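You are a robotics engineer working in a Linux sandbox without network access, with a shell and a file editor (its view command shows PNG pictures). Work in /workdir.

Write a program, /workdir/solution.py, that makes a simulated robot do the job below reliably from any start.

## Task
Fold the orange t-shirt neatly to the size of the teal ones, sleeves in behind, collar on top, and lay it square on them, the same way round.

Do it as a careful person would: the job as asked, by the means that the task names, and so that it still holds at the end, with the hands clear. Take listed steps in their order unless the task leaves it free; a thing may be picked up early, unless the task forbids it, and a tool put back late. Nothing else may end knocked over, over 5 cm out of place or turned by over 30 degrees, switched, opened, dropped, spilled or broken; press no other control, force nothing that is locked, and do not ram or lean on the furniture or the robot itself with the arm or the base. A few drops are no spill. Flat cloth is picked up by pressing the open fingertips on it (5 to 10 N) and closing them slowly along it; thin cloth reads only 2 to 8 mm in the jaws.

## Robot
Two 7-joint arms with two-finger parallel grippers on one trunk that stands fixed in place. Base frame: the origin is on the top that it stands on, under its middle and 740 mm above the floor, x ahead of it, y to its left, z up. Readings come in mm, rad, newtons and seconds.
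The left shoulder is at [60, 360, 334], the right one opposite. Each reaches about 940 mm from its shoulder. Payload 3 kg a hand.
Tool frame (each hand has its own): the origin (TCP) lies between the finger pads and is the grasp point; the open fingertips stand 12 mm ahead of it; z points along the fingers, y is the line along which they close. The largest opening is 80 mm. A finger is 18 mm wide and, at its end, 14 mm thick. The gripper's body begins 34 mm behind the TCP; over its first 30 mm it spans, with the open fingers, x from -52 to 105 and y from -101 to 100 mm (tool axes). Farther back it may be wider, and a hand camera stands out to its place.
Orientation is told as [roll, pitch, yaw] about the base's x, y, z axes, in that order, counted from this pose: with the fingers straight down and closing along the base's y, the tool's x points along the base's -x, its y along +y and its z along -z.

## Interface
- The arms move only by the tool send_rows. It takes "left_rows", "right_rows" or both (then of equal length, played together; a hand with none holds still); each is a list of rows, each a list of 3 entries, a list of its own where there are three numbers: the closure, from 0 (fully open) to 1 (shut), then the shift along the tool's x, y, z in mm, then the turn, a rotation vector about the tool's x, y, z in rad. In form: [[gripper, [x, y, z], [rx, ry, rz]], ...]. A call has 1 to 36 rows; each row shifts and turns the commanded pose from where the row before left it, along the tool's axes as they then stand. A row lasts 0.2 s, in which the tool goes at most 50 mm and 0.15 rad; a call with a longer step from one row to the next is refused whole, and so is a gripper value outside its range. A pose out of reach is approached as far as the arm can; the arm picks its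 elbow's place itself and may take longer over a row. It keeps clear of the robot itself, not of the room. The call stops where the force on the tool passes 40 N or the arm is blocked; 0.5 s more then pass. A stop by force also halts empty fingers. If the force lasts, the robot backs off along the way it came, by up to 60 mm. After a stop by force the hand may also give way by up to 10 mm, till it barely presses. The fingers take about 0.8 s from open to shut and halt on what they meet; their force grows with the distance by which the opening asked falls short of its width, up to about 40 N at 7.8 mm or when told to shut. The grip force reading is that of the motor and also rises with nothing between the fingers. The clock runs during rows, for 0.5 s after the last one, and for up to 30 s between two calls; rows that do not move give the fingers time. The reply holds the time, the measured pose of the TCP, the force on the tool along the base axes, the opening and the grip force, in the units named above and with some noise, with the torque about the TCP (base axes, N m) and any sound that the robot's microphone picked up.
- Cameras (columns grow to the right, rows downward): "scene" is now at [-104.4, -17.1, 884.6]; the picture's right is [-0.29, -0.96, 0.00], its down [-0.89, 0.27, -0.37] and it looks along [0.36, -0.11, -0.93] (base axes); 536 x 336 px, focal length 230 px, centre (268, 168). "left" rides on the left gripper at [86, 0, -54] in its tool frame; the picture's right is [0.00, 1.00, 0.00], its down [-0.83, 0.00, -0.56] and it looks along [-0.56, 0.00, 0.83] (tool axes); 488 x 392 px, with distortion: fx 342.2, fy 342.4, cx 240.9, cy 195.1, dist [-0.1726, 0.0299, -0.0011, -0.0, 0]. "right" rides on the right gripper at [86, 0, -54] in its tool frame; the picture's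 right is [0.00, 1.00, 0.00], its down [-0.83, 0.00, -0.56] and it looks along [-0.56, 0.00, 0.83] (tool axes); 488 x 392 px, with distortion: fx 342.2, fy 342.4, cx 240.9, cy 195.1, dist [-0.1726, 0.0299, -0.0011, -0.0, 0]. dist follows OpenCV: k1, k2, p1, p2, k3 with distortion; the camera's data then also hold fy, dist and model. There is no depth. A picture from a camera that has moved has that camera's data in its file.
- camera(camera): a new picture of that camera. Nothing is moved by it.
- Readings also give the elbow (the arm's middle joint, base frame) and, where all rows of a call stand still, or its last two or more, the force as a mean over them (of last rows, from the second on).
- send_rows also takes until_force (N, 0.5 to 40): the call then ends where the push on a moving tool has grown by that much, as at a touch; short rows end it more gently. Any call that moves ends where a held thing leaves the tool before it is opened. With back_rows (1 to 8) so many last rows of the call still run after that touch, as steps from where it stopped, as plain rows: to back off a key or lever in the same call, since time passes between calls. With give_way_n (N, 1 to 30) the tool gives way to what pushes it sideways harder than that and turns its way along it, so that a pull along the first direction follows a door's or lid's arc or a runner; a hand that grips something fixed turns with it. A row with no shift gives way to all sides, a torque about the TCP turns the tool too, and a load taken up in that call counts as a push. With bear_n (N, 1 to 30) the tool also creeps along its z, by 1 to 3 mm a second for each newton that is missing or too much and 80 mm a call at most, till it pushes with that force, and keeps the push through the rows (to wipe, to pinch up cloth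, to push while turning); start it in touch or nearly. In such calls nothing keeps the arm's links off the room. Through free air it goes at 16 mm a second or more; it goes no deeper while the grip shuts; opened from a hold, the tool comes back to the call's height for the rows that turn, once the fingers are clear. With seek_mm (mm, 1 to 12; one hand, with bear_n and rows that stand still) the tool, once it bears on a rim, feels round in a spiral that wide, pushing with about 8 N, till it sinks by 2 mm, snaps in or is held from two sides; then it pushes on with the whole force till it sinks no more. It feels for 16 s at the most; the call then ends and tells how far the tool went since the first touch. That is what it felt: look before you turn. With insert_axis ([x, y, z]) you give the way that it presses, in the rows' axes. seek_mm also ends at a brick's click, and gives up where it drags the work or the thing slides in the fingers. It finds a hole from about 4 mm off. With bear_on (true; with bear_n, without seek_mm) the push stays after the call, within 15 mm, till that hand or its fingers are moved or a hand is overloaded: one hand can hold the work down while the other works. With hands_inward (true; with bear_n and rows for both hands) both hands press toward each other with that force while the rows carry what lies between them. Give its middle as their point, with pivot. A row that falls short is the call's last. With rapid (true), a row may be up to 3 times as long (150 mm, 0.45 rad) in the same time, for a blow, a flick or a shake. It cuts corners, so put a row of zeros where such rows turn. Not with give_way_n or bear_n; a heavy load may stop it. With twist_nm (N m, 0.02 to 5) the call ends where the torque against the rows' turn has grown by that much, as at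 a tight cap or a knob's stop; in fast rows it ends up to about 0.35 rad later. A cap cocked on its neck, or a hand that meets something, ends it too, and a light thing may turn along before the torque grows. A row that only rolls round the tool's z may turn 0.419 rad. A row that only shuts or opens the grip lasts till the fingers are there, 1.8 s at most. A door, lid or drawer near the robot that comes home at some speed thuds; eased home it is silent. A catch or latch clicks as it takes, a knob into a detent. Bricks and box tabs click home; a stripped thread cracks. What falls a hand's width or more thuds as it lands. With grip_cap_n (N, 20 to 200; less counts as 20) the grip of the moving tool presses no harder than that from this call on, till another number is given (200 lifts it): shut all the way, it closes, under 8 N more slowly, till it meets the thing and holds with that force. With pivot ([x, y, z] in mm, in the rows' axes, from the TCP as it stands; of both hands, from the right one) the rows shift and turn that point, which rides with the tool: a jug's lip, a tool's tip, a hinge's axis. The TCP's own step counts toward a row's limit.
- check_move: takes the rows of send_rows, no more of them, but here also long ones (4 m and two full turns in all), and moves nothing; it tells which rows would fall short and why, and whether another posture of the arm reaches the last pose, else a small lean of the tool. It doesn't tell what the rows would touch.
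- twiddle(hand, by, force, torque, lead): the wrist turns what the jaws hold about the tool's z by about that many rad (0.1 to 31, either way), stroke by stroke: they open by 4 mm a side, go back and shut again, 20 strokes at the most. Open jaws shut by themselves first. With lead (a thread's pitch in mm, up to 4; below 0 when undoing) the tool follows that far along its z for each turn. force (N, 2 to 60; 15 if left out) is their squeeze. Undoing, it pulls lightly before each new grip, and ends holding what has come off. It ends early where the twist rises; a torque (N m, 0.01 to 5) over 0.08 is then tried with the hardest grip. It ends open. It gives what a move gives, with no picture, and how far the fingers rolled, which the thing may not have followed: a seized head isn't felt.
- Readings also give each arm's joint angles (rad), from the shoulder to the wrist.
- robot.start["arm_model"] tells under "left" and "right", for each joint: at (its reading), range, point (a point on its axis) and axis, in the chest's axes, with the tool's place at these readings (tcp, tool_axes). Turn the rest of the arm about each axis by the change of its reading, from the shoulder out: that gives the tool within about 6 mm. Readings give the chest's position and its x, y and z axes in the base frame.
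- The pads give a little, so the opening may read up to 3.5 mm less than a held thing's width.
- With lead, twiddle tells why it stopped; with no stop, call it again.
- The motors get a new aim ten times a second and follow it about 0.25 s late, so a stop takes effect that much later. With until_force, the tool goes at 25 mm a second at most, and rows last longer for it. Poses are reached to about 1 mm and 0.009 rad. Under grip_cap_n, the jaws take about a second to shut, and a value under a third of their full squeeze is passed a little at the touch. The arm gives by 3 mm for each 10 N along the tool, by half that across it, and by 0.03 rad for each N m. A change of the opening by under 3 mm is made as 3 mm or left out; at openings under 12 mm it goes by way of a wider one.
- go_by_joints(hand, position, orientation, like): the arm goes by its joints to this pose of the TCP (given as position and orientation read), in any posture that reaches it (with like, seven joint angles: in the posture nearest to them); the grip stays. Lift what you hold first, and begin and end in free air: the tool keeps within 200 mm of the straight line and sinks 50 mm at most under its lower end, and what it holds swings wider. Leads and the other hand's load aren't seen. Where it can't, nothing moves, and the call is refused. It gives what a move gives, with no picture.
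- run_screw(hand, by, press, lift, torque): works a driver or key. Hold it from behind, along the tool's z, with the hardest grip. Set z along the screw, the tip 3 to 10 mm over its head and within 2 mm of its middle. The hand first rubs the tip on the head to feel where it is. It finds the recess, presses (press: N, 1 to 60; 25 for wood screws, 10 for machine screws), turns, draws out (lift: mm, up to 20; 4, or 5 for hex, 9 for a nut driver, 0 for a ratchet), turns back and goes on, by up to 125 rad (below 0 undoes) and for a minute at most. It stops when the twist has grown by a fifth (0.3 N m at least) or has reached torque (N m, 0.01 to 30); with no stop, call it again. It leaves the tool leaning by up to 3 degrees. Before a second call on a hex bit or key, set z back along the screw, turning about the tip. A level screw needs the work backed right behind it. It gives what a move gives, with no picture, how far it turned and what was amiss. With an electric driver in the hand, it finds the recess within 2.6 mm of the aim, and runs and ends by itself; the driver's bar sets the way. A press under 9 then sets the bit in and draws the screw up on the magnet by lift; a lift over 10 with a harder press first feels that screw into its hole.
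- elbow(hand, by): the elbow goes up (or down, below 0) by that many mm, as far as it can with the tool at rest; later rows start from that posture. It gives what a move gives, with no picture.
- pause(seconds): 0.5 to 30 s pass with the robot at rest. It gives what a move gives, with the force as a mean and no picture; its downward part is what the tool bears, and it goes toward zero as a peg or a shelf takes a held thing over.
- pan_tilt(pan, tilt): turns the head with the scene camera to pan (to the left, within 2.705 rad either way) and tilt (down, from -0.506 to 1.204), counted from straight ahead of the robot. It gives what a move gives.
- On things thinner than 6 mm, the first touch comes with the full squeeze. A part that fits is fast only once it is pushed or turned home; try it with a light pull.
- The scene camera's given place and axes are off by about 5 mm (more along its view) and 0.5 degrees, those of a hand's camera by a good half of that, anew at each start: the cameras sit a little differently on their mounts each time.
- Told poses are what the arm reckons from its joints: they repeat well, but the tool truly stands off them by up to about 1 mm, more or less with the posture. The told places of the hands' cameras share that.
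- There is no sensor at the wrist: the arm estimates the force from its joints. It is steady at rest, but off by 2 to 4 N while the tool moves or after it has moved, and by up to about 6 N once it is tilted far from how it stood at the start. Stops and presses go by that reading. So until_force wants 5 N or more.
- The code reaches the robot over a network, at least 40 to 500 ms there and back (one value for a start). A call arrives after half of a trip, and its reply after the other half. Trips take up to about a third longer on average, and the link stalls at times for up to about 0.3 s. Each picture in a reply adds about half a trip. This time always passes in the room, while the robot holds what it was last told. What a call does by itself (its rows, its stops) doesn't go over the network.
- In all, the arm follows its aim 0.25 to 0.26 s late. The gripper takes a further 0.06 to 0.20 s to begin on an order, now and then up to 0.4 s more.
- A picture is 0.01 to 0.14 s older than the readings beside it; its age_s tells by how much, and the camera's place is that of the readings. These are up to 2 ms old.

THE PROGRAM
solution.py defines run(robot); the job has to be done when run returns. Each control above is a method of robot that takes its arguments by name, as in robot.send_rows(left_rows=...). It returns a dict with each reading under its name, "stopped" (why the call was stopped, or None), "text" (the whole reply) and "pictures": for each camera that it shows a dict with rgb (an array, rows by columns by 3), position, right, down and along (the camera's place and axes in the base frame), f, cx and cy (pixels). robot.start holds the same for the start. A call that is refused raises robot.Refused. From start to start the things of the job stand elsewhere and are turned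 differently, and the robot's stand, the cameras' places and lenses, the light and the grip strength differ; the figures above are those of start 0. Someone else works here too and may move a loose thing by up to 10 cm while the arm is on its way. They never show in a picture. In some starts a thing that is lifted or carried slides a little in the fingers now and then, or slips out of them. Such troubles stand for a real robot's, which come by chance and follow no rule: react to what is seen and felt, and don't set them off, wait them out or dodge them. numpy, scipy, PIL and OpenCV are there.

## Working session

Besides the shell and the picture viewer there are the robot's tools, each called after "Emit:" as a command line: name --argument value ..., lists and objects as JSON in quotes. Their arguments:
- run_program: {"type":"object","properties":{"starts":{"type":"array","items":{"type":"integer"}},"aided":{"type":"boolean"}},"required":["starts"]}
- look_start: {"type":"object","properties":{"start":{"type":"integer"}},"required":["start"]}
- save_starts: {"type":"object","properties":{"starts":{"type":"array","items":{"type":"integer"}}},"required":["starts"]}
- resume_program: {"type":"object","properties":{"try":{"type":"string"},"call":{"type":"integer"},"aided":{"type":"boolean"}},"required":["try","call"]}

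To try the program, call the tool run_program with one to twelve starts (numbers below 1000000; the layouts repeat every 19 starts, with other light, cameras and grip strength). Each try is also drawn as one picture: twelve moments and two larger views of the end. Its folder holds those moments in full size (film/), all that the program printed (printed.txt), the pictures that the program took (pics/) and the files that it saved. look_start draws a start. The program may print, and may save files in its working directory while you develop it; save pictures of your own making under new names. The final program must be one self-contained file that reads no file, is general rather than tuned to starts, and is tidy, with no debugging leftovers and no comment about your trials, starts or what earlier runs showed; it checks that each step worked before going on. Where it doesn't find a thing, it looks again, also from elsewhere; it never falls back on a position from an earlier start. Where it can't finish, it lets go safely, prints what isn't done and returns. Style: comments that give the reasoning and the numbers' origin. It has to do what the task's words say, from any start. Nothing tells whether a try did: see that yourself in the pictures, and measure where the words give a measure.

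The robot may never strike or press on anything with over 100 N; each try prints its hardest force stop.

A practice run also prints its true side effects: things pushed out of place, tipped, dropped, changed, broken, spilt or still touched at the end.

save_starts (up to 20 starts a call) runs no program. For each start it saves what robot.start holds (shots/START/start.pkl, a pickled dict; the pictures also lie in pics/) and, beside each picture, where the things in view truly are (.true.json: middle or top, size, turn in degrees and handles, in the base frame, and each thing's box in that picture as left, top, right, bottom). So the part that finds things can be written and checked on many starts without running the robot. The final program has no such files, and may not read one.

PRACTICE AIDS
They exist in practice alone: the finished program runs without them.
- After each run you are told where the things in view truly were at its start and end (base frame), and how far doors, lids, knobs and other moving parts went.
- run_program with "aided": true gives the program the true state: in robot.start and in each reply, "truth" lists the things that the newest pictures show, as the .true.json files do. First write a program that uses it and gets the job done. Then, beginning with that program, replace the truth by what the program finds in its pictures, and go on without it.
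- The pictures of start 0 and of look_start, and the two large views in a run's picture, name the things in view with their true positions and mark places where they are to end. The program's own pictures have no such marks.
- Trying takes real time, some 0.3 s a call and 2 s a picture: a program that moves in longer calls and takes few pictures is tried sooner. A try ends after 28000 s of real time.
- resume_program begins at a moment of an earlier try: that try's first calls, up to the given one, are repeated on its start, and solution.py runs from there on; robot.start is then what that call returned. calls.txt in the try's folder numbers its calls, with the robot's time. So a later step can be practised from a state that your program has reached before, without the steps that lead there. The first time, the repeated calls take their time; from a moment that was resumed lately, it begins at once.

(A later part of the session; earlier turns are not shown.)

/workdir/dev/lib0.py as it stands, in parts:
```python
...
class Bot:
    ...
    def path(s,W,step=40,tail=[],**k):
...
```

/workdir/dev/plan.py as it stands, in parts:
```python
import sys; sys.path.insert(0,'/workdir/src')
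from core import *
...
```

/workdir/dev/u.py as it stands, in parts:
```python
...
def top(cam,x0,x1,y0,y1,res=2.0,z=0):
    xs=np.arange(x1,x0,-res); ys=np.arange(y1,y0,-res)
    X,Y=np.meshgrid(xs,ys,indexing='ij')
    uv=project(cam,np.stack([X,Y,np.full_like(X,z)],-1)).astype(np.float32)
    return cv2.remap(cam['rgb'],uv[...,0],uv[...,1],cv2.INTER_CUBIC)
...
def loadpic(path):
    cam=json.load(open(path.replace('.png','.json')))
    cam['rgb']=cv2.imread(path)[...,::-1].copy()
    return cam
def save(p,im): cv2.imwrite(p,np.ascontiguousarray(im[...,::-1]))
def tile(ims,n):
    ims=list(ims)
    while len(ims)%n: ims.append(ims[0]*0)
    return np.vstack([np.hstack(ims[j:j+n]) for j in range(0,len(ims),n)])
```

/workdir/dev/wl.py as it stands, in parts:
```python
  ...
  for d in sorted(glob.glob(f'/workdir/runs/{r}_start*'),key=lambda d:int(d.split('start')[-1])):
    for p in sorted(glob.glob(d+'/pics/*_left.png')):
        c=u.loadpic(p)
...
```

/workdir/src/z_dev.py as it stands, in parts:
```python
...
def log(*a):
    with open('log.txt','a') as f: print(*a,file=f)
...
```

View /workdir/runs/056_start2/film.png

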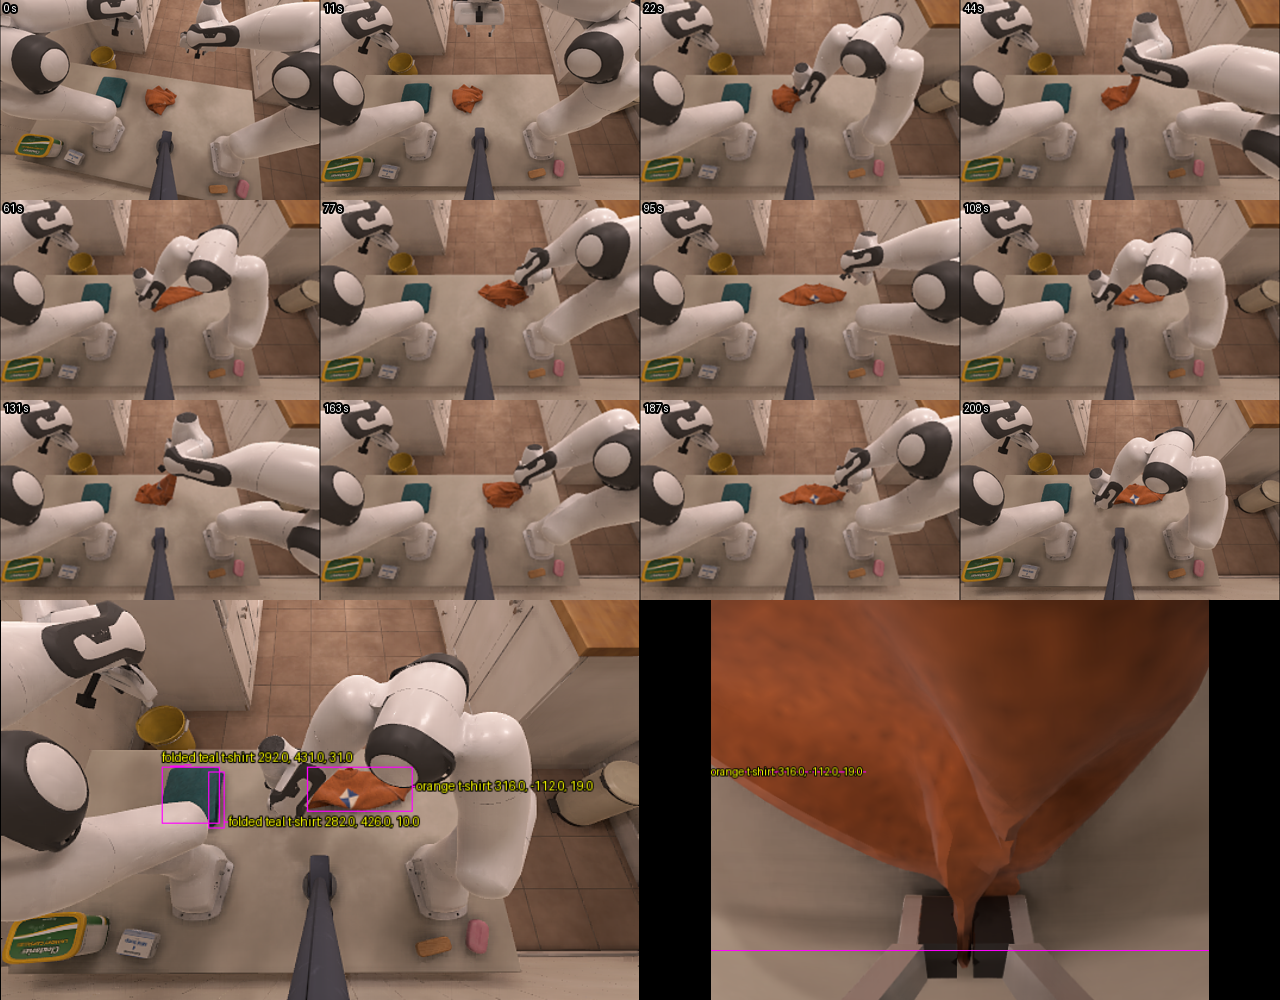

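```bash
cd /workdir; for s in 0 2 3 5 6 7 9 12 14 16 17; do echo "=== $s"; grep -B1 -m1 -A5 "g4[12]\.[0-9] " runs/056_start$s/log.txt | cut -c1-140; grep -m1 -B1 wedge runs/056_start$s/log.txt | cut -c1-150; done; cat dev/raw.py; cat dev/u.py
```

```text
=== 0
pic right [[279, -39, 3], [229, -75, 2], [191, -12, 1], [291, -177, 2]] [191.0, -110.0, 2.0] 0.22 65.0
send t=27.8 r=45 r [ 295 -164   18] F0 g42.1 u56 q[ 0.5  0.2  0.2  2.8 -1.2  0.5 -0.3] 
send t=29.4 r=70 r [ 296 -163    6] F8 g41.9 u69 q[ 0.5  0.3  0.2  2.8 -1.2  0.4 -0.2] 
send t=35.1 r=164 r [ 296 -163    6] F9 g4.6 u70 q[ 0.5  0.3  0.2  2.8 -1.3  0.4 -0.2] 
send t=43.2 r=298 r [ 338 -343   87] F-0 g4.3 u-48 q[ 0.3 -0.1 -0.3  2.9 -0.   0.6 -1.5] 
send t=44.4 r=314 r [ 340 -369   59] F-0 g4.3 u-7 q[ 0.3  0.  -0.3  2.9  0.   0.5 -1.6] 
jump t=47.4 r=354 l [426 -30 440] F-1 g79.9 u57 q[0.5 0.2 0.2 1.5 0.3 1.9 0.7] 
pic left [[333, -90, 2], [385, 20, 2], [261, 76, 1], [338, -377, 59]] [287.0, -168.0, 2.0] 0.39 69.0
wedge [ 311.31330472 -143.57081545] [0.98486789 0.17330677] [239.3850214  82.5309395] True 0.0
=== 2
pic right [[345, 116, 3], [291, 86, 2], [262, 154, 1], [341, -22, 2]] [250.0, 57.0, 2.0] 0.22 65.0
send t=18.2 r=36 r [339 -11  15] F4 g41.9 u81 q[ 0.8  0.4  0.1  2.5 -0.2  0.2 -0.9] 
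send t=19.6 r=59 r [340 -10   4] F8 g41.6 u87 q[ 0.8  0.4  0.1  2.5 -0.2  0.2 -0.9] 
send t=21.6 r=91 r [341  -9   4] F8 g4.2 u87 q[ 0.8  0.4  0.1  2.5 -0.2  0.2 -0.9] 
send t=29.6 r=225 r [ 339 -274   87] F1 g3.8 u-39 q[ 0.5 -0.1 -0.2  2.9 -0.   0.5 -1.3] 
send t=30.6 r=242 r [ 340 -300   59] F2 g3.8 u-6 q[ 0.4  0.  -0.2  2.9  0.   0.5 -1.4] 
jump t=33.3 r=281 l [420  40 440] F0 g80.0 u19 q[0.2 0.1 0.4 1.6 0.3 1.9 0.6] 
pic left [[409, -120, 10], [293, 3, 2], [337, -48, 1], [341, -311, 63]] [321.0, -59.0, 32.0] 0.25 75.0
wedge None None [301.62290619  -0.3147802 ] False 0.0
=== 3
pic right [[302, 23, 3], [253, -15, 2], [213, 48, 1], [318, -114, 2]] [216.0, -50.0, 2.0] 0.22 65.0
send t=26.7 r=44 r [322 -99  15] F0 g42.0 u57 q[ 0.8  0.3  0.   2.8  0.   0.1 -1.3] 
send t=28.4 r=71 r [323 -99   4] F9 g41.9 u67 q[ 0.8  0.3  0.   2.8  0.   0.  -1.3] 
send t=31.1 r=114 r [323 -98   4] F10 g4.3 u66 q[ 0.8  0.3 -0.   2.8  0.   0.  -1.3] 
send t=39.2 r=271 r [ 339 -274   87] F1 g4.1 u-39 q[ 0.5 -0.1 -0.2  2.9 -0.   0.5 -1.3] 
send t=40.4 r=292 r [ 340 -299   60] F2 g4.1 u-7 q[ 0.5  0.  -0.3  2.9  0.   0.5 -1.4] 
jump t=43.5 r=337 l [425  40 441] F-2 g79.9 u21 q[0.3 0.1 0.3 1.6 0.3 1.9 0.6] 
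pic left [[377, -121, 2], [319, -5, 2], [332, -45, 1], [338, -310, 58]] [325.0, -73.0, 35.0] 0.23 77.0
wedge None None [376.27376718  -6.18339412] False 0.0
=== 5
pic right [[263, 24, 3], [206, 0, 2], [184, 70, 1], [243, -113, 2]] [161.0, -25.0, 2.0] 0.22 65.0
send t=27.5 r=44 r [ 251 -101   16] F0 g42.1 u35 q[ 0.9  0.2 -0.1  2.9 -0.4  0.1 -0.5] 
send t=29.2 r=74 r [ 252 -100    4] F6 g41.7 u42 q[ 1.   0.3 -0.1  2.9 -0.5  0.  -0.5] 
send t=32.1 r=119 r [ 252 -100    4] F6 g4.3 u42 q[ 1.   0.3 -0.1  2.9 -0.5  0.  -0.5] 
send t=40.5 r=267 r [ 339 -315   87] F-1 g4.3 u-44 q[ 0.5 -0.1 -0.4  2.9 -0.1  0.6 -1.4] 
send t=41.6 r=287 r [ 340 -341   60] F-1 g4.3 u-7 q[ 0.5  0.  -0.4  2.9  0.   0.5 -1.5] 
jump t=44.6 r=338 l [428  -2 440] F-1 g80.0 u44 q[0.4 0.2 0.2 1.5 0.3 1.9 0.7] 
pic left [[396, -172, 26], [306, -43, 2], [356, -73, 1], [337, -350, 58]] [324.0, -104.0, 29.0] 0.23 81.0
wedge None None [356.75476523 -22.13591173] False 0.0
=== 6
pic right [[239, 54, 3], [197, 9, 2], [148, 64, 1], [278, -79, 2]] [167.0, -32.0, 2.0] 0.22 65.0
send t=19.4 r=37 r [281 -65  15] F1 g42.2 u45 q[ 0.9  0.3 -0.   2.8  0.   0.1 -1.3] 
send t=20.7 r=58 r [281 -64   3] F7 g42.2 u54 q[ 0.9  0.3 -0.   2.8  0.   0.  -1.3] 
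send t=22.9 r=94 r [281 -64   3] F6 g4.2 u55 q[ 0.9  0.3  0.   2.8  0.   0.  -1.3] 
send t=30.6 r=232 r [ 337 -274   87] F1 g3.5 u-39 q[ 0.6 -0.1 -0.3  2.9 -0.   0.5 -1.3] 
send t=31.4 r=245 r [ 340 -299   60] F0 g3.5 u-6 q[ 0.6  0.  -0.3  2.9  0.   0.5 -1.4] 
jump t=34.1 r=288 l [372  39 440] F1 g80.0 u-20 q[ 0.9 -0.  -0.3  1.8  0.3  1.9  0.6] 
pic left [[391, -121, 2], [310, 11, 7], [308, -54, 1], [340, -309, 60]] [305.0, -65.0, 40.0] 0.23 74.0
wedge None None [317.36493727   7.6409735 ] False 0.0
=== 7
pic right [[185, 100, 3], [127, 79, 2], [108, 150, 1], [159, -36, 2]] [81.0, 56.0, 2.0] 0.22 65.0
send t=25.4 r=44 r [165 -21  15] F0 g42.2 u19 q[ 1.2  0.3  0.   2.8 -0.1  0.  -0.4] 
send t=27.1 r=71 r [165 -19   5] F14 g42.2 u25 q[ 1.2  0.3  0.   2.8 -0.1  0.  -0.4] 
send t=33.0 r=164 r [165 -19   4] F10 g3.7 u22 q[ 1.2  0.3  0.   2.8 -0.1  0.  -0.4] 
send t=41.0 r=281 r [ 323 -248  115] F-2 g3.7 u-67 q[ 0.9 -0.3 -0.5  3.  -0.2  0.6 -1. ] 
send t=42.3 r=298 r [ 340 -300   59] F1 g3.7 u-7 q[ 0.9  0.  -0.7  2.9  0.   0.5 -1.4] 
jump t=45.4 r=334 l [320  39 440] F0 g79.9 u-49 q[ 0.8 -0.2 -0.1  2.   0.4  1.8  0.7] 
pic left [[223, 6, 6], [249, 71, 2], [168, 126, 1], [338, -312, 56]] [225.0, -95.0, 2.0] 0.37 70.0
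wedge [267.20207254 -80.7253886 ] [0.9565433  0.29159033] [156.32405846 136.02025951] True 0.0
=== 9
pic right [[325, 5, 3], [263, 0, 2], [264, 74, 1], [264, -119, 2]] [213.0, -10.0, 2.0] 0.21 65.0
send t=27.3 r=46 r [ 275 -113   15] F2 g42.0 u43 q[ 0.8  0.3  0.   2.9  0.  -0.  -0.7] 
send t=28.8 r=65 r [ 275 -113    3] F6 g42.0 u54 q[ 0.9  0.3  0.   2.9  0.  -0.1 -0.7] 
send t=34.6 r=155 r [ 276 -112    2] F8 g4.4 u56 q[ 0.8  0.3  0.   2.9  0.  -0.1 -0.7] 
send t=42.6 r=270 r [ 339 -344   88] F2 g4.0 u-49 q[ 0.6 -0.1 -0.6  2.9 -0.1  0.6 -1.5] 
send t=43.7 r=284 r [ 339 -370   59] F2 g4.0 u-7 q[ 0.6  0.  -0.6  2.9  0.   0.5 -1.6] 
jump t=46.7 r=319 l [424 -30 440] F-1 g80.0 u55 q[0.5 0.2 0.2 1.5 0.3 1.9 0.7] 
pic left [[326, -68, 4], [380, 18, 1], [269, 52, 1], [338, -372, 58]] [286.0, -171.0, 2.0] 0.39 72.0
wedge [ 324.98058252 -138.5631068 ] [0.99855802 0.05368324] [261.15138941  68.63494835] False 0.0
=== 12
pic right [[245, -126, 3], [195, -162, 2], [157, -99, 1], [257, -264, 2]] [157.0, -197.0, 2.0] 0.22 65.0
send t=27.0 r=44 r [ 262 -250   20] F2 g42.0 u45 q[ 0.6  0.2 -0.2  2.9  0.7  0.7  0. ] 
send t=28.5 r=67 r [ 262 -250    9] F12 g41.9 u58 q[ 0.5  0.3 -0.2  2.8  0.7  0.6 -0. ] 
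send t=30.1 r=94 r [ 262 -250    9] F12 g2.9 u57 q[ 0.5  0.3 -0.2  2.8  0.7  0.6 -0. ] 
send t=38.0 r=215 r [ 320 -265  170] F0 g2.5 u-138 q[ 0.7 -0.6 -0.5  3.  -0.3  0.8 -1. ] 
send t=39.5 r=241 r [ 341 -370   61] F-1 g2.7 u-8 q[ 0.8  0.  -0.8  2.9  0.   0.5 -1.6] 
jump t=42.6 r=285 l [329 -31 440] F-0 g80.0 u-13 q[ 0.8 -0.  -0.   1.8  0.4  1.8  0.8] 
pic left [[292, -101, 1], [289, 51, 2], [261, 30, 1], [340, -362, 55]] [257.0, -164.0, 2.0] 0.38 70.0
wedge None None [302.80242811  83.91654365] False 0.0
=== 14
pic right [[154, 144, 3], [104, 108, 2], [66, 171, 1], [166, 6, 2]] [66.0, 73.0, 2.0] 0.22 65.0
send t=25.4 r=43 r [170  17  16] F0 g42.2 u21 q[ 1.3  0.3  0.   2.7 -0.   0.1 -0.6] 
send t=26.9 r=66 r [170  16   2] F6 g42.0 u24 q[ 1.3  0.4  0.   2.7 -0.1  0.1 -0.6] 
send t=32.7 r=154 r [170  17   2] F4 g4.4 u24 q[ 1.3  0.4  0.   2.7 -0.1  0.1 -0.6] 
send t=40.8 r=272 r [ 335 -274   87] F1 g4.2 u-38 q[ 0.8 -0.1 -0.6  2.9 -0.1  0.5 -1.2] 
send t=41.8 r=286 r [ 340 -300   60] F2 g4.2 u-7 q[ 0.9  0.  -0.6  2.9  0.   0.5 -1.4] 
jump t=44.8 r=322 l [326  40 440] F1 g80.0 u-46 q[ 0.8 -0.2 -0.1  1.9  0.4  1.8  0.7] 
pic left [[249, 28, 26], [310, 84, 1], [201, 128, 2], [340, -306, 62]] [263.0, -82.0, 2.0] 0.38 73.0
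wedge [306.64583333 -75.09375   ] [0.94724732 0.32050352] [202.09365042 135.35414557] True 0.0
=== 16
pic right [[260, 74, 3], [222, 26, 2], [168, 76, 1], [310, -55, 2]] [196.0, -18.0, 2.0] 0.22 65.0
send t=21.9 r=41 r [309 -42  15] F-0 g42.1 u57 q[ 0.9  0.3  0.   2.7 -0.   0.1 -1.4] 
send t=23.4 r=64 r [310 -41   3] F6 g41.8 u65 q[ 0.9  0.4  0.   2.7 -0.   0.1 -1.4] 
send t=25.4 r=98 r [310 -41   3] F5 g4.3 u65 q[ 0.9  0.4  0.   2.7 -0.   0.1 -1.4] 
send t=33.3 r=225 r [ 339 -274   87] F1 g3.6 u-38 q[ 0.6 -0.1 -0.3  2.9 -0.   0.5 -1.3] 
send t=34.2 r=239 r [ 340 -300   60] F-0 g3.6 u-7 q[ 0.5  0.  -0.3  2.9  0.   0.5 -1.4] 
jump t=37.1 r=282 l [424  40 440] F2 g79.9 u21 q[0.2 0.1 0.4 1.6 0.3 1.9 0.6] 
pic left [[334, -47, 2], [432, 94, 2], [262, 111, 2], [338, -308, 58]] [298.0, -85.0, 3.0] 0.38 74.0
wedge [340.46043165 -70.57553957] None [330.63300447 133.99041801] False 0.0
=== 17
pic right [[325, 208, 3], [268, 185, 2], [247, 256, 1], [303, 71, 2]] [223.0, 161.0, 2.0] 0.22 65.0
send t=20.9 r=34 r [306  79  15] F2 g42.1 u68 q[ 1.   0.5  0.   2.3 -0.1  0.3 -0.7] 
send t=22.3 r=54 r [306  80   3] F5 g41.9 u69 q[ 1.   0.5  0.   2.3 -0.   0.3 -0.7] 
send t=27.9 r=141 r [307  80   3] F5 g4.1 u70 q[ 1.   0.5  0.   2.3 -0.   0.3 -0.7] 
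send t=35.8 r=258 r [ 340 -300   60] F0 g3.9 u-7 q[ 0.7  0.  -0.5  2.9  0.   0.5 -1.4] 
jump t=38.8 r=293 l [375  40 440] F-1 g80.0 u-19 q[ 0.8 -0.  -0.2  1.8  0.3  1.9  0.6] 
pic left [[330, 36, 20], [343, 113, 2], [263, 134, 1], [340, -305, 64]] [324.0, -86.0, 2.0] 0.4 72.0
pic left [[330, 36, 20], [343, 113, 2], [263, 134, 1], [340, -305, 64]] [324.0, -86.0, 2.0] 0.4 72.0
wedge [330.27173913 -77.84782609] [0.99766879 0.06824208] [258.71265724 144.31369207] True 0.0
import sys,glob
from u import *
# raw.py RUN first [cols]
ps=sorted(glob.glob(f'/workdir/runs/{sys.argv[1]}*/pics/*.png'))
ps=[p for p in ps if '/000' not in p][int(sys.argv[2]):]
n=int(sys.argv[3]) if len(sys.argv)>3 else 2
w=1608//n
ims=[cv2.resize(loadpic(p)['rgb'],(w,w*2//3),interpolation=cv2.INTER_CUBIC) for p in ps]
save('/tmp/m0.png',tile(ims,n))
import numpy as np, cv2, pickle, json
def project(cam,P):
    P=np.asarray(P,float); d=P-np.array(cam['position'])
    x=d@np.array(cam['right']); y=d@np.array(cam['down']); z=d@np.array(cam['along'])
    zz=np.maximum(z,1e-3); x=x/zz; y=y/zz
    r2=x*x+y*y
    if 'dist' in cam:
        k1,k2,p1,p2,k3=cam['dist']; k=1+k1*r2+k2*r2*r2+k3*r2**3
        x,y=x*k+2*p1*x*y+p2*(r2+2*x*x), y*k+p1*(r2+2*y*y)+2*p2*x*y
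    u=cam['cx']+cam['f']*x; v=cam['cy']+cam.get('fy',cam['f'])*y
    bad=(z<1)|(r2>(1.3 if 'dist' in cam else 9))
    return np.stack([np.where(bad,-1e4,u),np.where(bad,-1e4,v)],-1)
def top(cam,x0,x1,y0,y1,res=2.0,z=0):
    xs=np.arange(x1,x0,-res); ys=np.arange(y1,y0,-res)
    X,Y=np.meshgrid(xs,ys,indexing='ij')
    uv=project(cam,np.stack([X,Y,np.full_like(X,z)],-1)).astype(np.float32)
    return cv2.remap(cam['rgb'],uv[...,0],uv[...,1],cv2.INTER_CUBIC)
def grid(im,x0,x1,y0,y1,res,step=100):
    im=im.copy()
    for x in range(int(np.ceil(x0/step))*step,int(x1),step):
        r=int((x1-x)/res); 
        for y in range(int(np.ceil(y0/step))*step,int(y1),step):
            c=int((y1-y)/res); cv2.drawMarker(im,(c,r),(0,0,255) if (x==0 or y==0) else (255,255,255),cv2.MARKER_CROSS,4,1)
    return im
def loadpic(path):
    cam=json.load(open(path.replace('.png','.json')))
    cam['rgb']=cv2.imread(path)[...,::-1].copy()
    return cam
def save(p,im): cv2.imwrite(p,np.ascontiguousarray(im[...,::-1]))
def tile(ims,n):
    ims=list(ims)
    while len(ims)%n: ims.append(ims[0]*0)
    return np.vstack([np.hstack(ims[j:j+n]) for j in range(0,len(ims),n)])
```

```bash
cd /workdir/dev; cat > fp.py <<'EOF'
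import sys,glob,re
from u import *
# first pinch: overhead picture and hover picture, with the fingers
sys.path.insert(0,'/workdir/src'); from core import tool_axes
run=sys.argv[1]; ims=[]
for s in sys.argv[2].split(','):
    d=f'/workdir/runs/{run}_start{s}'
    ps=sorted(glob.glob(d+'/pics/*_right.png'))
    cams=[loadpic(p) for p in ps]
    k=[i for i,c in enumerate(cams) if c['position'][2]<260][0]
    c=cams[k]
    # tool axes from the camera's axes
    r,dn,al=(np.array(c[q]) for q in ('right','down','along'))
    X=-.83*dn-.56*al; Z=-.56*dn+.83*al; Y=r
    tip=np.array(c['position'])-86*X+66*Z
    box=(tip[0]-70,tip[0]+70,tip[1]-50,tip[1]+110); res=.42
    im=top(c,*box,res,4); f=lambda q:(int((box[3]-q[1])/res),int((box[1]-q[0])/res))
    for sg in (1,-1):
        cv2.polylines(im,[np.array([f(tip+sg*u*Y+v*X) for u,v in ((21,-9),(35,-9),(35,9),(21,9))])],True,(0,0,255),1)
    cv2.putText(im,s,(3,16),0,.6,(0,0,255),2); ims.append(im[:330,:378])
save('/tmp/m0.png',tile(ims,4))
EOF
python fp.py 056 2,3,5,6,0,9,14,17,16,7,12
```

```text
(no output)
```

View /tmp/m0.png

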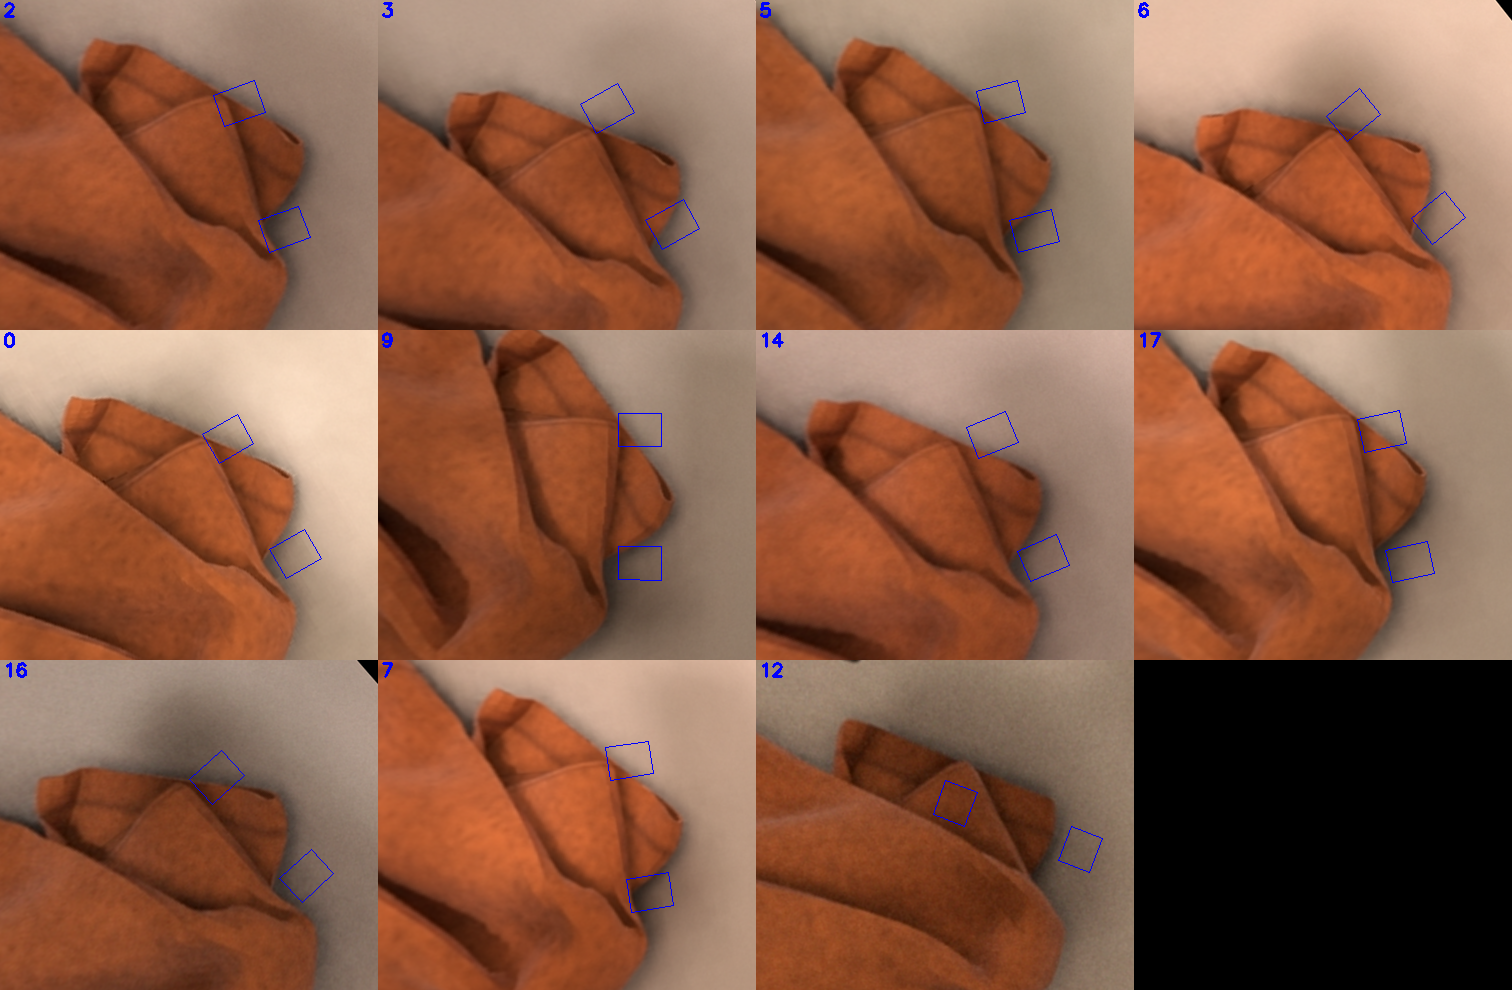

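```bash
cd /workdir; sed -n 15,30p runs/056_start0/calls.txt | cut -c1-260; sed -n 15,25p runs/056_start2/calls.txt | cut -c1-260; ls runs/056_start0 runs/056_start0/film; head -c 1500 runs/056_start0/printed.txt
cat > dev/shuts.py <<'EOF'
import sys,re,glob
for d in sorted(glob.glob('/workdir/runs/'+sys.argv[1]+'*')):
    last=None; out=[]
    try: L=open(d+'/log.txt').read().split('\n')
    except: continue
    pg={}
    for l in L:
        m=re.match(r'(send|jump) t=([\d.]+)',l)
        if not m: continue
        t=float(m[2]); gs=re.findall(r'([lr]) \[[^]]*\] F(-?\d+) g([\d.]+)',l)
        for h,F,g in gs:
            if pg.get(h,80)>25 and float(g)<16: out.append('%s:%.1fs g%s F%s'%(h,t-last,g,F))
            pg[h]=float(g)
        last=t
    print(d[14:],' | '.join(out))
EOF
python dev/shuts.py 056; python dev/shuts.py 049; python dev/shuts.py 048
```

```text
15 21.9 s go_by_joints
16 22.2 s camera
17 22.7 s camera
18 25.7 s go_by_joints
19 26.0 s check_move
20 26.3 s camera
21 27.8 s send_rows
22 29.4 s send_rows
23 35.1 s send_rows
24 43.2 s send_rows
25 44.4 s send_rows
26 47.4 s go_by_joints
27 47.8 s camera
28 51.9 s go_by_joints
29 52.2 s check_move
30 52.5 s camera
15 18.2 s send_rows
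16 19.6 s send_rows
17 21.6 s send_rows
18 29.6 s send_rows
19 30.6 s send_rows
20 33.3 s go_by_joints
21 33.5 s camera
22 36.4 s go_by_joints
23 44.2 s send_rows
24 46.6 s send_rows
25 49.4 s go_by_joints
runs/056_start0:
calls.txt
film
film.png
log.txt
pics
printed.txt
solution.py

runs/056_start0/film:
00_0s.png
01_14s.png
02_43s.png
03_63s.png
04_81s.png
05_103s.png
06_134s.png
07_160s.png
08_188s.png
09_223s.png
10_279s.png
11_297s.png
056_start0 r:5.7s g4.6 F9 | l:2.0s g3.2 F9 | l:2.0s g3.2 F6 | r:2.0s g2.4 F6 | l:2.6s g3.8 F8 | r:6.8s g3.5 F7 | l:5.8s g4.3 F4 | r:5.8s g2.4 F7 | l:2.2s g4.6 F23 | l:2.8s g4.6 F13 | l:2.0s g4.3 F6 | l:2.1s g5.4 F7
056_start12 r:1.6s g2.9 F12 | r:2.0s g5.8 F6 | r:2.6s g3.9 F6
056_start14 r:5.8s g4.4 F4 | l:1.4s g2.4 F7 | l:5.8s g3.4 F5 | r:5.8s g2.8 F4 | l:7.1s g4.2 F5 | r:7.2s g4.0 F7
056_start16 r:2.0s g4.3 F5 | r:5.7s g4.3 F5 | r:1.3s g5.0 F1 | r:1.9s g4.7 F6 | r:5.6s g4.3 F8
056_start17 r:5.6s g4.1 F5 | l:1.9s g2.8 F4 | l:1.9s g3.7 F6 | r:1.9s g2.5 F7 | l:2.4s g4.4 F11 | r:2.5s g3.9 F8 | l:2.2s g5.8 F10 | r:2.2s g3.5 F9 | l:6.7s g7.8 F14 | l:2.5s g4.1 F5 | l:2.5s g4.8 F4 | l:2.7s g4.6 F12
056_start2 r:2.0s g4.2 F8 | r:2.0s g3.8 F6 | r:5.6s g5.1 F9 | r:5.6s g7.0 F6 | r:5.7s g4.5 F5
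056_start3 r:2.7s g4.3 F10 | r:5.9s g2.8 F11 | r:2.2s g4.8 F10 | r:6.0s g3.8 F4 | r:5.9s g4.3 F6
056_start4 
056_start5 r:2.9s g4.3 F6 | r:2.5s g4.7 F4 | r:5.8s g3.9 F3 | r:6.0s g4.3 F2 | r:5.9s g4.3 F6
056_start6 r:2.2s g4.2 F6 | r:5.5s g5.1 F6 | r:2.1s g3.8 F3 | r:5.6s g6.4 F6 | r:5.6s g3.8 F5
056_start7 r:5.9s g3.7 F10 | l:2.1s g2.6 F12 | l:2.5s g3.0 F5 | r:2.5s g2.2 F5 | l:2.7s g3.0 F7
056_start9 r:5.8s g4.4 F8 | l:1.9s g3.2 F5 | l:1.9s g3.6 F4 | r:1.9s g2.4 F8 | l:2.3s g4.0 F6 | r:2.6s g3.6 F11 | l:2.6s g4.8 F7 | r:2.6s g4.0 F10 | l:6.7s g8.4 F17
049_start0 r:5.8s g3.8 F7 | l:5.9s g3.8 F9 | l:1.3s g1.9 F4 | r:1.3s g1.9 F4 | l:2.0s g4.1 F7 | r:5.8s g4.3 F5 | l:2.1s g4.1 F10 | r:2.1s g3.8 F8
049_start1 r:5.8s g3.7 F13 | l:5.8s g4.4 F4 | l:2.0s g3.3 F7 | r:2.0s g2.2 F4 | l:5.7s g4.4 F4 | r:1.6s g3.3 F3 | l:2.4s g4.1 F5 | r:2.4s g3.7 F8
049_start13 r:1.8s g0.0 F13 | r:2.3s g3.2 F14 | r:2.1s g4.2 F9 | r:5.6s g5.5 F8 | r:1.8s g2.9 F6 | l:5.7s g5.4 F7
049_start14 r:5.8s g3.4 F6 | l:1.8s g2.4 F9 | l:2.0s g3.0 F6 | r:2.0s g2.2 F5 | l:5.8s g5.0 F8
049_start18 r:1.8s g2.6 F11 | r:5.6s g5.0 F5 | r:5.6s g4.3 F5 | r:2.0s g4.0 F6 | r:5.6s g4.0 F7 | r:1.2s g3.6 F7
049_start6 r:5.5s g3.8 F8 | r:5.6s g4.8 F4 | r:1.7s g4.8 F9 | r:5.5s g6.1 F5
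048_start13 l:2.3s g7.7 F11
```

```bash
cd /workdir/dev; cat > wg.py <<'EOF'
import sys,glob,re,json
from u import *
# wedge views: wg.py run starts [maxn]
run=sys.argv[1]; ims=[]; n=int(sys.argv[3]) if len(sys.argv)>3 else 1
for s in sys.argv[2].split(','):
    d=f'/workdir/runs/{run}_start{s}'
    ps=[p for p in sorted(glob.glob(d+'/pics/*_left.png')) if int(p.split('/')[-1][:3])>15]
    cams=[(p,loadpic(p)) for p in ps]; cams=[(p,c) for p,c in cams if c['position'][2]>400 and abs(c['position'][1])<150][:n]
    for p,c in cams:
        y=c['position'][1]; x=max(c['position'][0],250); box=(x-150,x+150,y-400,y+160); res=1.4
        im=top(c,*box,res,4)[:213,:399]; cv2.putText(im,s+'/'+p.split('/')[-1][:3],(3,16),0,.5,(0,0,255),1); ims.append(np.ascontiguousarray(im))
save('/tmp/m0.png',tile(ims,4))
EOF
python wg.py 056 2,3,5,6,0,9,14,17,16,7,12
```

```text
(no output)
```

View /tmp/m0.png

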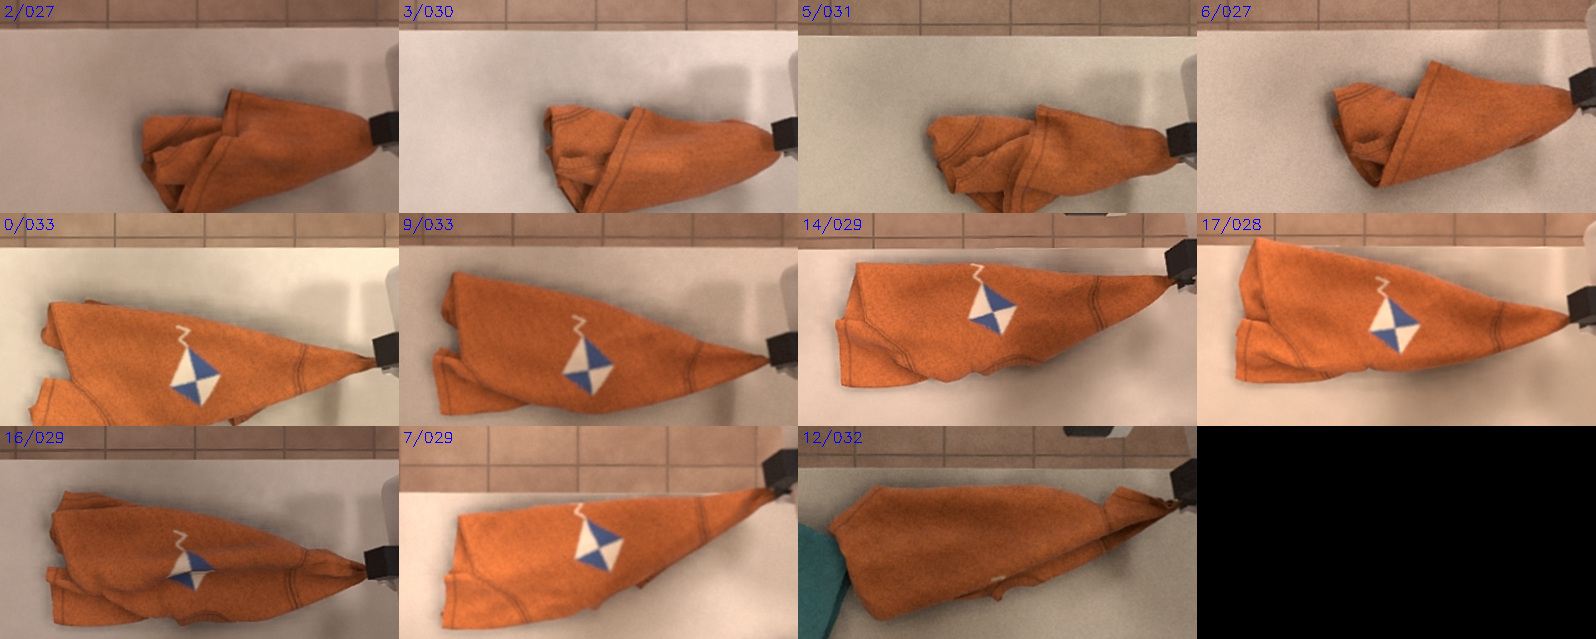

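```bash
cd /workdir/dev; sed -i 's/x=max(c\[.position.\]\[0\],250); box=(x-150,x+150/x=320; box=(x-150,x+150/' wg.py; python wg.py 056 2,3,5,6,16 8; cd ..; for s in 2 3 5 6 16; do echo $s; grep -B1 wedge runs/056_start$s/log.txt | grep "^pic" | cut -c9-120; done
```

```text
2
 [[409, -120, 10], [293, 3, 2], [337, -48, 1], [341, -311, 63]] [321.0, -59.0, 32.0] 0.25 75.0
 [[353, 16, 44], [276, 110, 2], [302, 114, 18], [337, -291, 63]] [376.0, -95.0, 21.0] 0.35 71.0
 [[290, -47, 33], [342, -284, 49], [339, -285, 59], [340, 11, 5]] [245.0, -184.0, 14.0] 0.33 79.0
 [[376, -71, 2], [353, -298, 36], [351, -313, 58], [302, 141, 3]] [403.0, -95.0, 2.0] 0.36 79.0
 [[291, -25, 31], [341, 113, 2], [350, 55, 13], [343, -285, 64]] [430.0, -135.0, 6.0] 0.4 75.0
 [[378, -80, 2], [301, 124, 2], [300, 136, 5], [346, -310, 64]] [247.0, -84.0, 2.0] 0.37 76.0
 [[405, -66, 4], [346, -293, 55], [341, -293, 67], [306, -63, 3]] [230.0, -155.0, 4.0] 0.33 81.0
 [[358, -126, 1], [342, -298, 46], [346, -303, 66], [314, 135, 4]] [386.0, -88.0, 12.0] 0.34 80.0
3
 [[377, -121, 2], [319, -5, 2], [332, -45, 1], [338, -310, 58]] [325.0, -73.0, 35.0] 0.23 77.0
 [[298, -257, 2], [397, -75, 2], [296, -21, 1], [336, -292, 58]] [353.0, -117.0, 5.0] 0.23 73.0
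 [[291, -33, 2], [359, -90, 50], [301, -289, 23], [345, -77, 1]] [324.0, -139.0, 55.0] 0.26 86.0
 [[364, 33, 3], [370, -123, 1], [332, -311, 6], [287, 3, 1]] [391.0, -84.0, 2.0] 0.27 87.0
 [[285, -12, 21], [265, -5, 2], [371, -72, 1], [339, -325, 55]] [381.0, -208.0, 2.0] 0.29 79.0
 [[392, -91, 2], [413, 116, 3], [307, 10, 1], [326, -278, 55]] [321.0, -158.0, 2.0] 0.36 77.0
 [[275, -77, 33], [341, -286, 60], [296, -12, 13], [395, 75, 8]] [281.0, 48.0, 23.0] 0.34 70.0
 [[310, -152, 2], [345, -310, 62], [353, -81, 1], [297, 178, 4]] [354.0, 54.0, 3.0] 0.45 72.0
5
 [[396, -172, 26], [306, -43, 2], [356, -73, 1], [337, -350, 58]] [324.0, -104.0, 29.0] 0.23 81.0
 [[350, -312, 1], [406, -53, 11], [319, -68, 1], [336, -334, 58]] [367.0, -174.0, 7.0] 0.32 75.0
 [[294, -59, 1], [329, -221, 2], [328, -341, 56], [345, -42, 1]] [432.0, -181.0, 2.0] 0.31 76.0
 [[282, 1, 2], [243, -170, 3], [330, -334, 58], [315, -3, 1]] [350.0, -218.0, 5.0] 0.31 78.0
 [[353, -326, 55], [278, -139, 27], [286, -85, 1], [341, -140, 32]] [342.0, -83.0, 25.0] 0.26 84.0
 [[314, -343, 38], [395, -166, 1], [300, 87, 18], [342, -118, 4]] [306.0, -68.0, 4.0] 0.32 84.0
 [[361, 56, 2], [323, -64, 35], [344, -330, 79], [304, 35, 10]] [378.0, -169.0, 19.0] 0.37 81.0
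 [[342, 78, 4], [327, -57, 28], [350, -333, 77], [281, 44, 7]] [367.0, -154.0, 26.0] 0.36 82.0
6
 [[391, -121, 2], [310, 11, 7], [308, -54, 1], [340, -309, 60]] [305.0, -65.0, 40.0] 0.23 74.0
 [[365, 3, 30], [258, 57, 2], [308, 114, 14], [337, -293, 60]] [369.0, -84.0, 11.0] 0.36 71.0
 [[263, 125, 2], [409, -39, 2], [339, -285, 61], [297, 83, 5]] [263.0, -163.0, 2.0] 0.36 75.0
 [[369, 150, 2], [316, -82, 1], [351, -313, 60], [297, 152, 10]] [414.0, -82.0, 2.0] 0.41 76.0
 [[342, -302, 62], [319, -98, 50], [268, 11, 1], [267, -80, 1]] [294.0, 31.0, 13.0] 0.32 77.0
 [[340, -302, 63], [420, -141, 10], [236, 78, 7], [228, -39, 9]] [265.0, 52.0, 9.0] 0.37 80.0
 [[307, -35, 2], [324, -40, 24], [325, -268, 54], [260, -106, 25]] [323.0, -307.0, 52.0] 0.25 83.0
 [[299, 136, 8], [331, 10, 5], [360, -308, 10], [359, -33, 1]] [347.0, -279.0, 38.0] 0.33 81.0
16
 [[334, -47, 2], [432, 94, 2], [262, 111, 2], [338, -308, 58]] [298.0, -85.0, 3.0] 0.38 74.0
 [[299, -34, 2], [422, 84, 2], [304, 144, 9], [333, -305, 59]] [280.0, -89.0, 9.0] 0.4 75.0
 [[264, 132, 16], [297, -4, 18], [338, -285, 59], [322, 53, 1]] [211.0, -136.0, 9.0] 0.39 73.0
 [[273, 119, 5], [308, 9, 28], [330, -290, 62], [376, 99, 1]] [256.0, -117.0, 7.0] 0.39 75.0
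 [[343, -306, 66], [395, -154, 2], [287, 83, 1], [385, -56, 1]] [347.0, -49.0, 2.0] 0.34 92.0
 [[336, -292, 67], [276, -128, 2], [368, 143, 13], [315, -74, 1]] [290.0, 55.0, 24.0] 0.37 91.0
 [[341, 44, 16], [292, -128, 2], [329, -295, 53], [273, 6, 14]] [227.0, -206.0, 13.0] 0.38 79.0
 [[281, 167, 7], [372, 34, 48], [348, -303, 48], [375, 85, 1]] [348.0, -127.0, 2.0] 0.35 77.0
```

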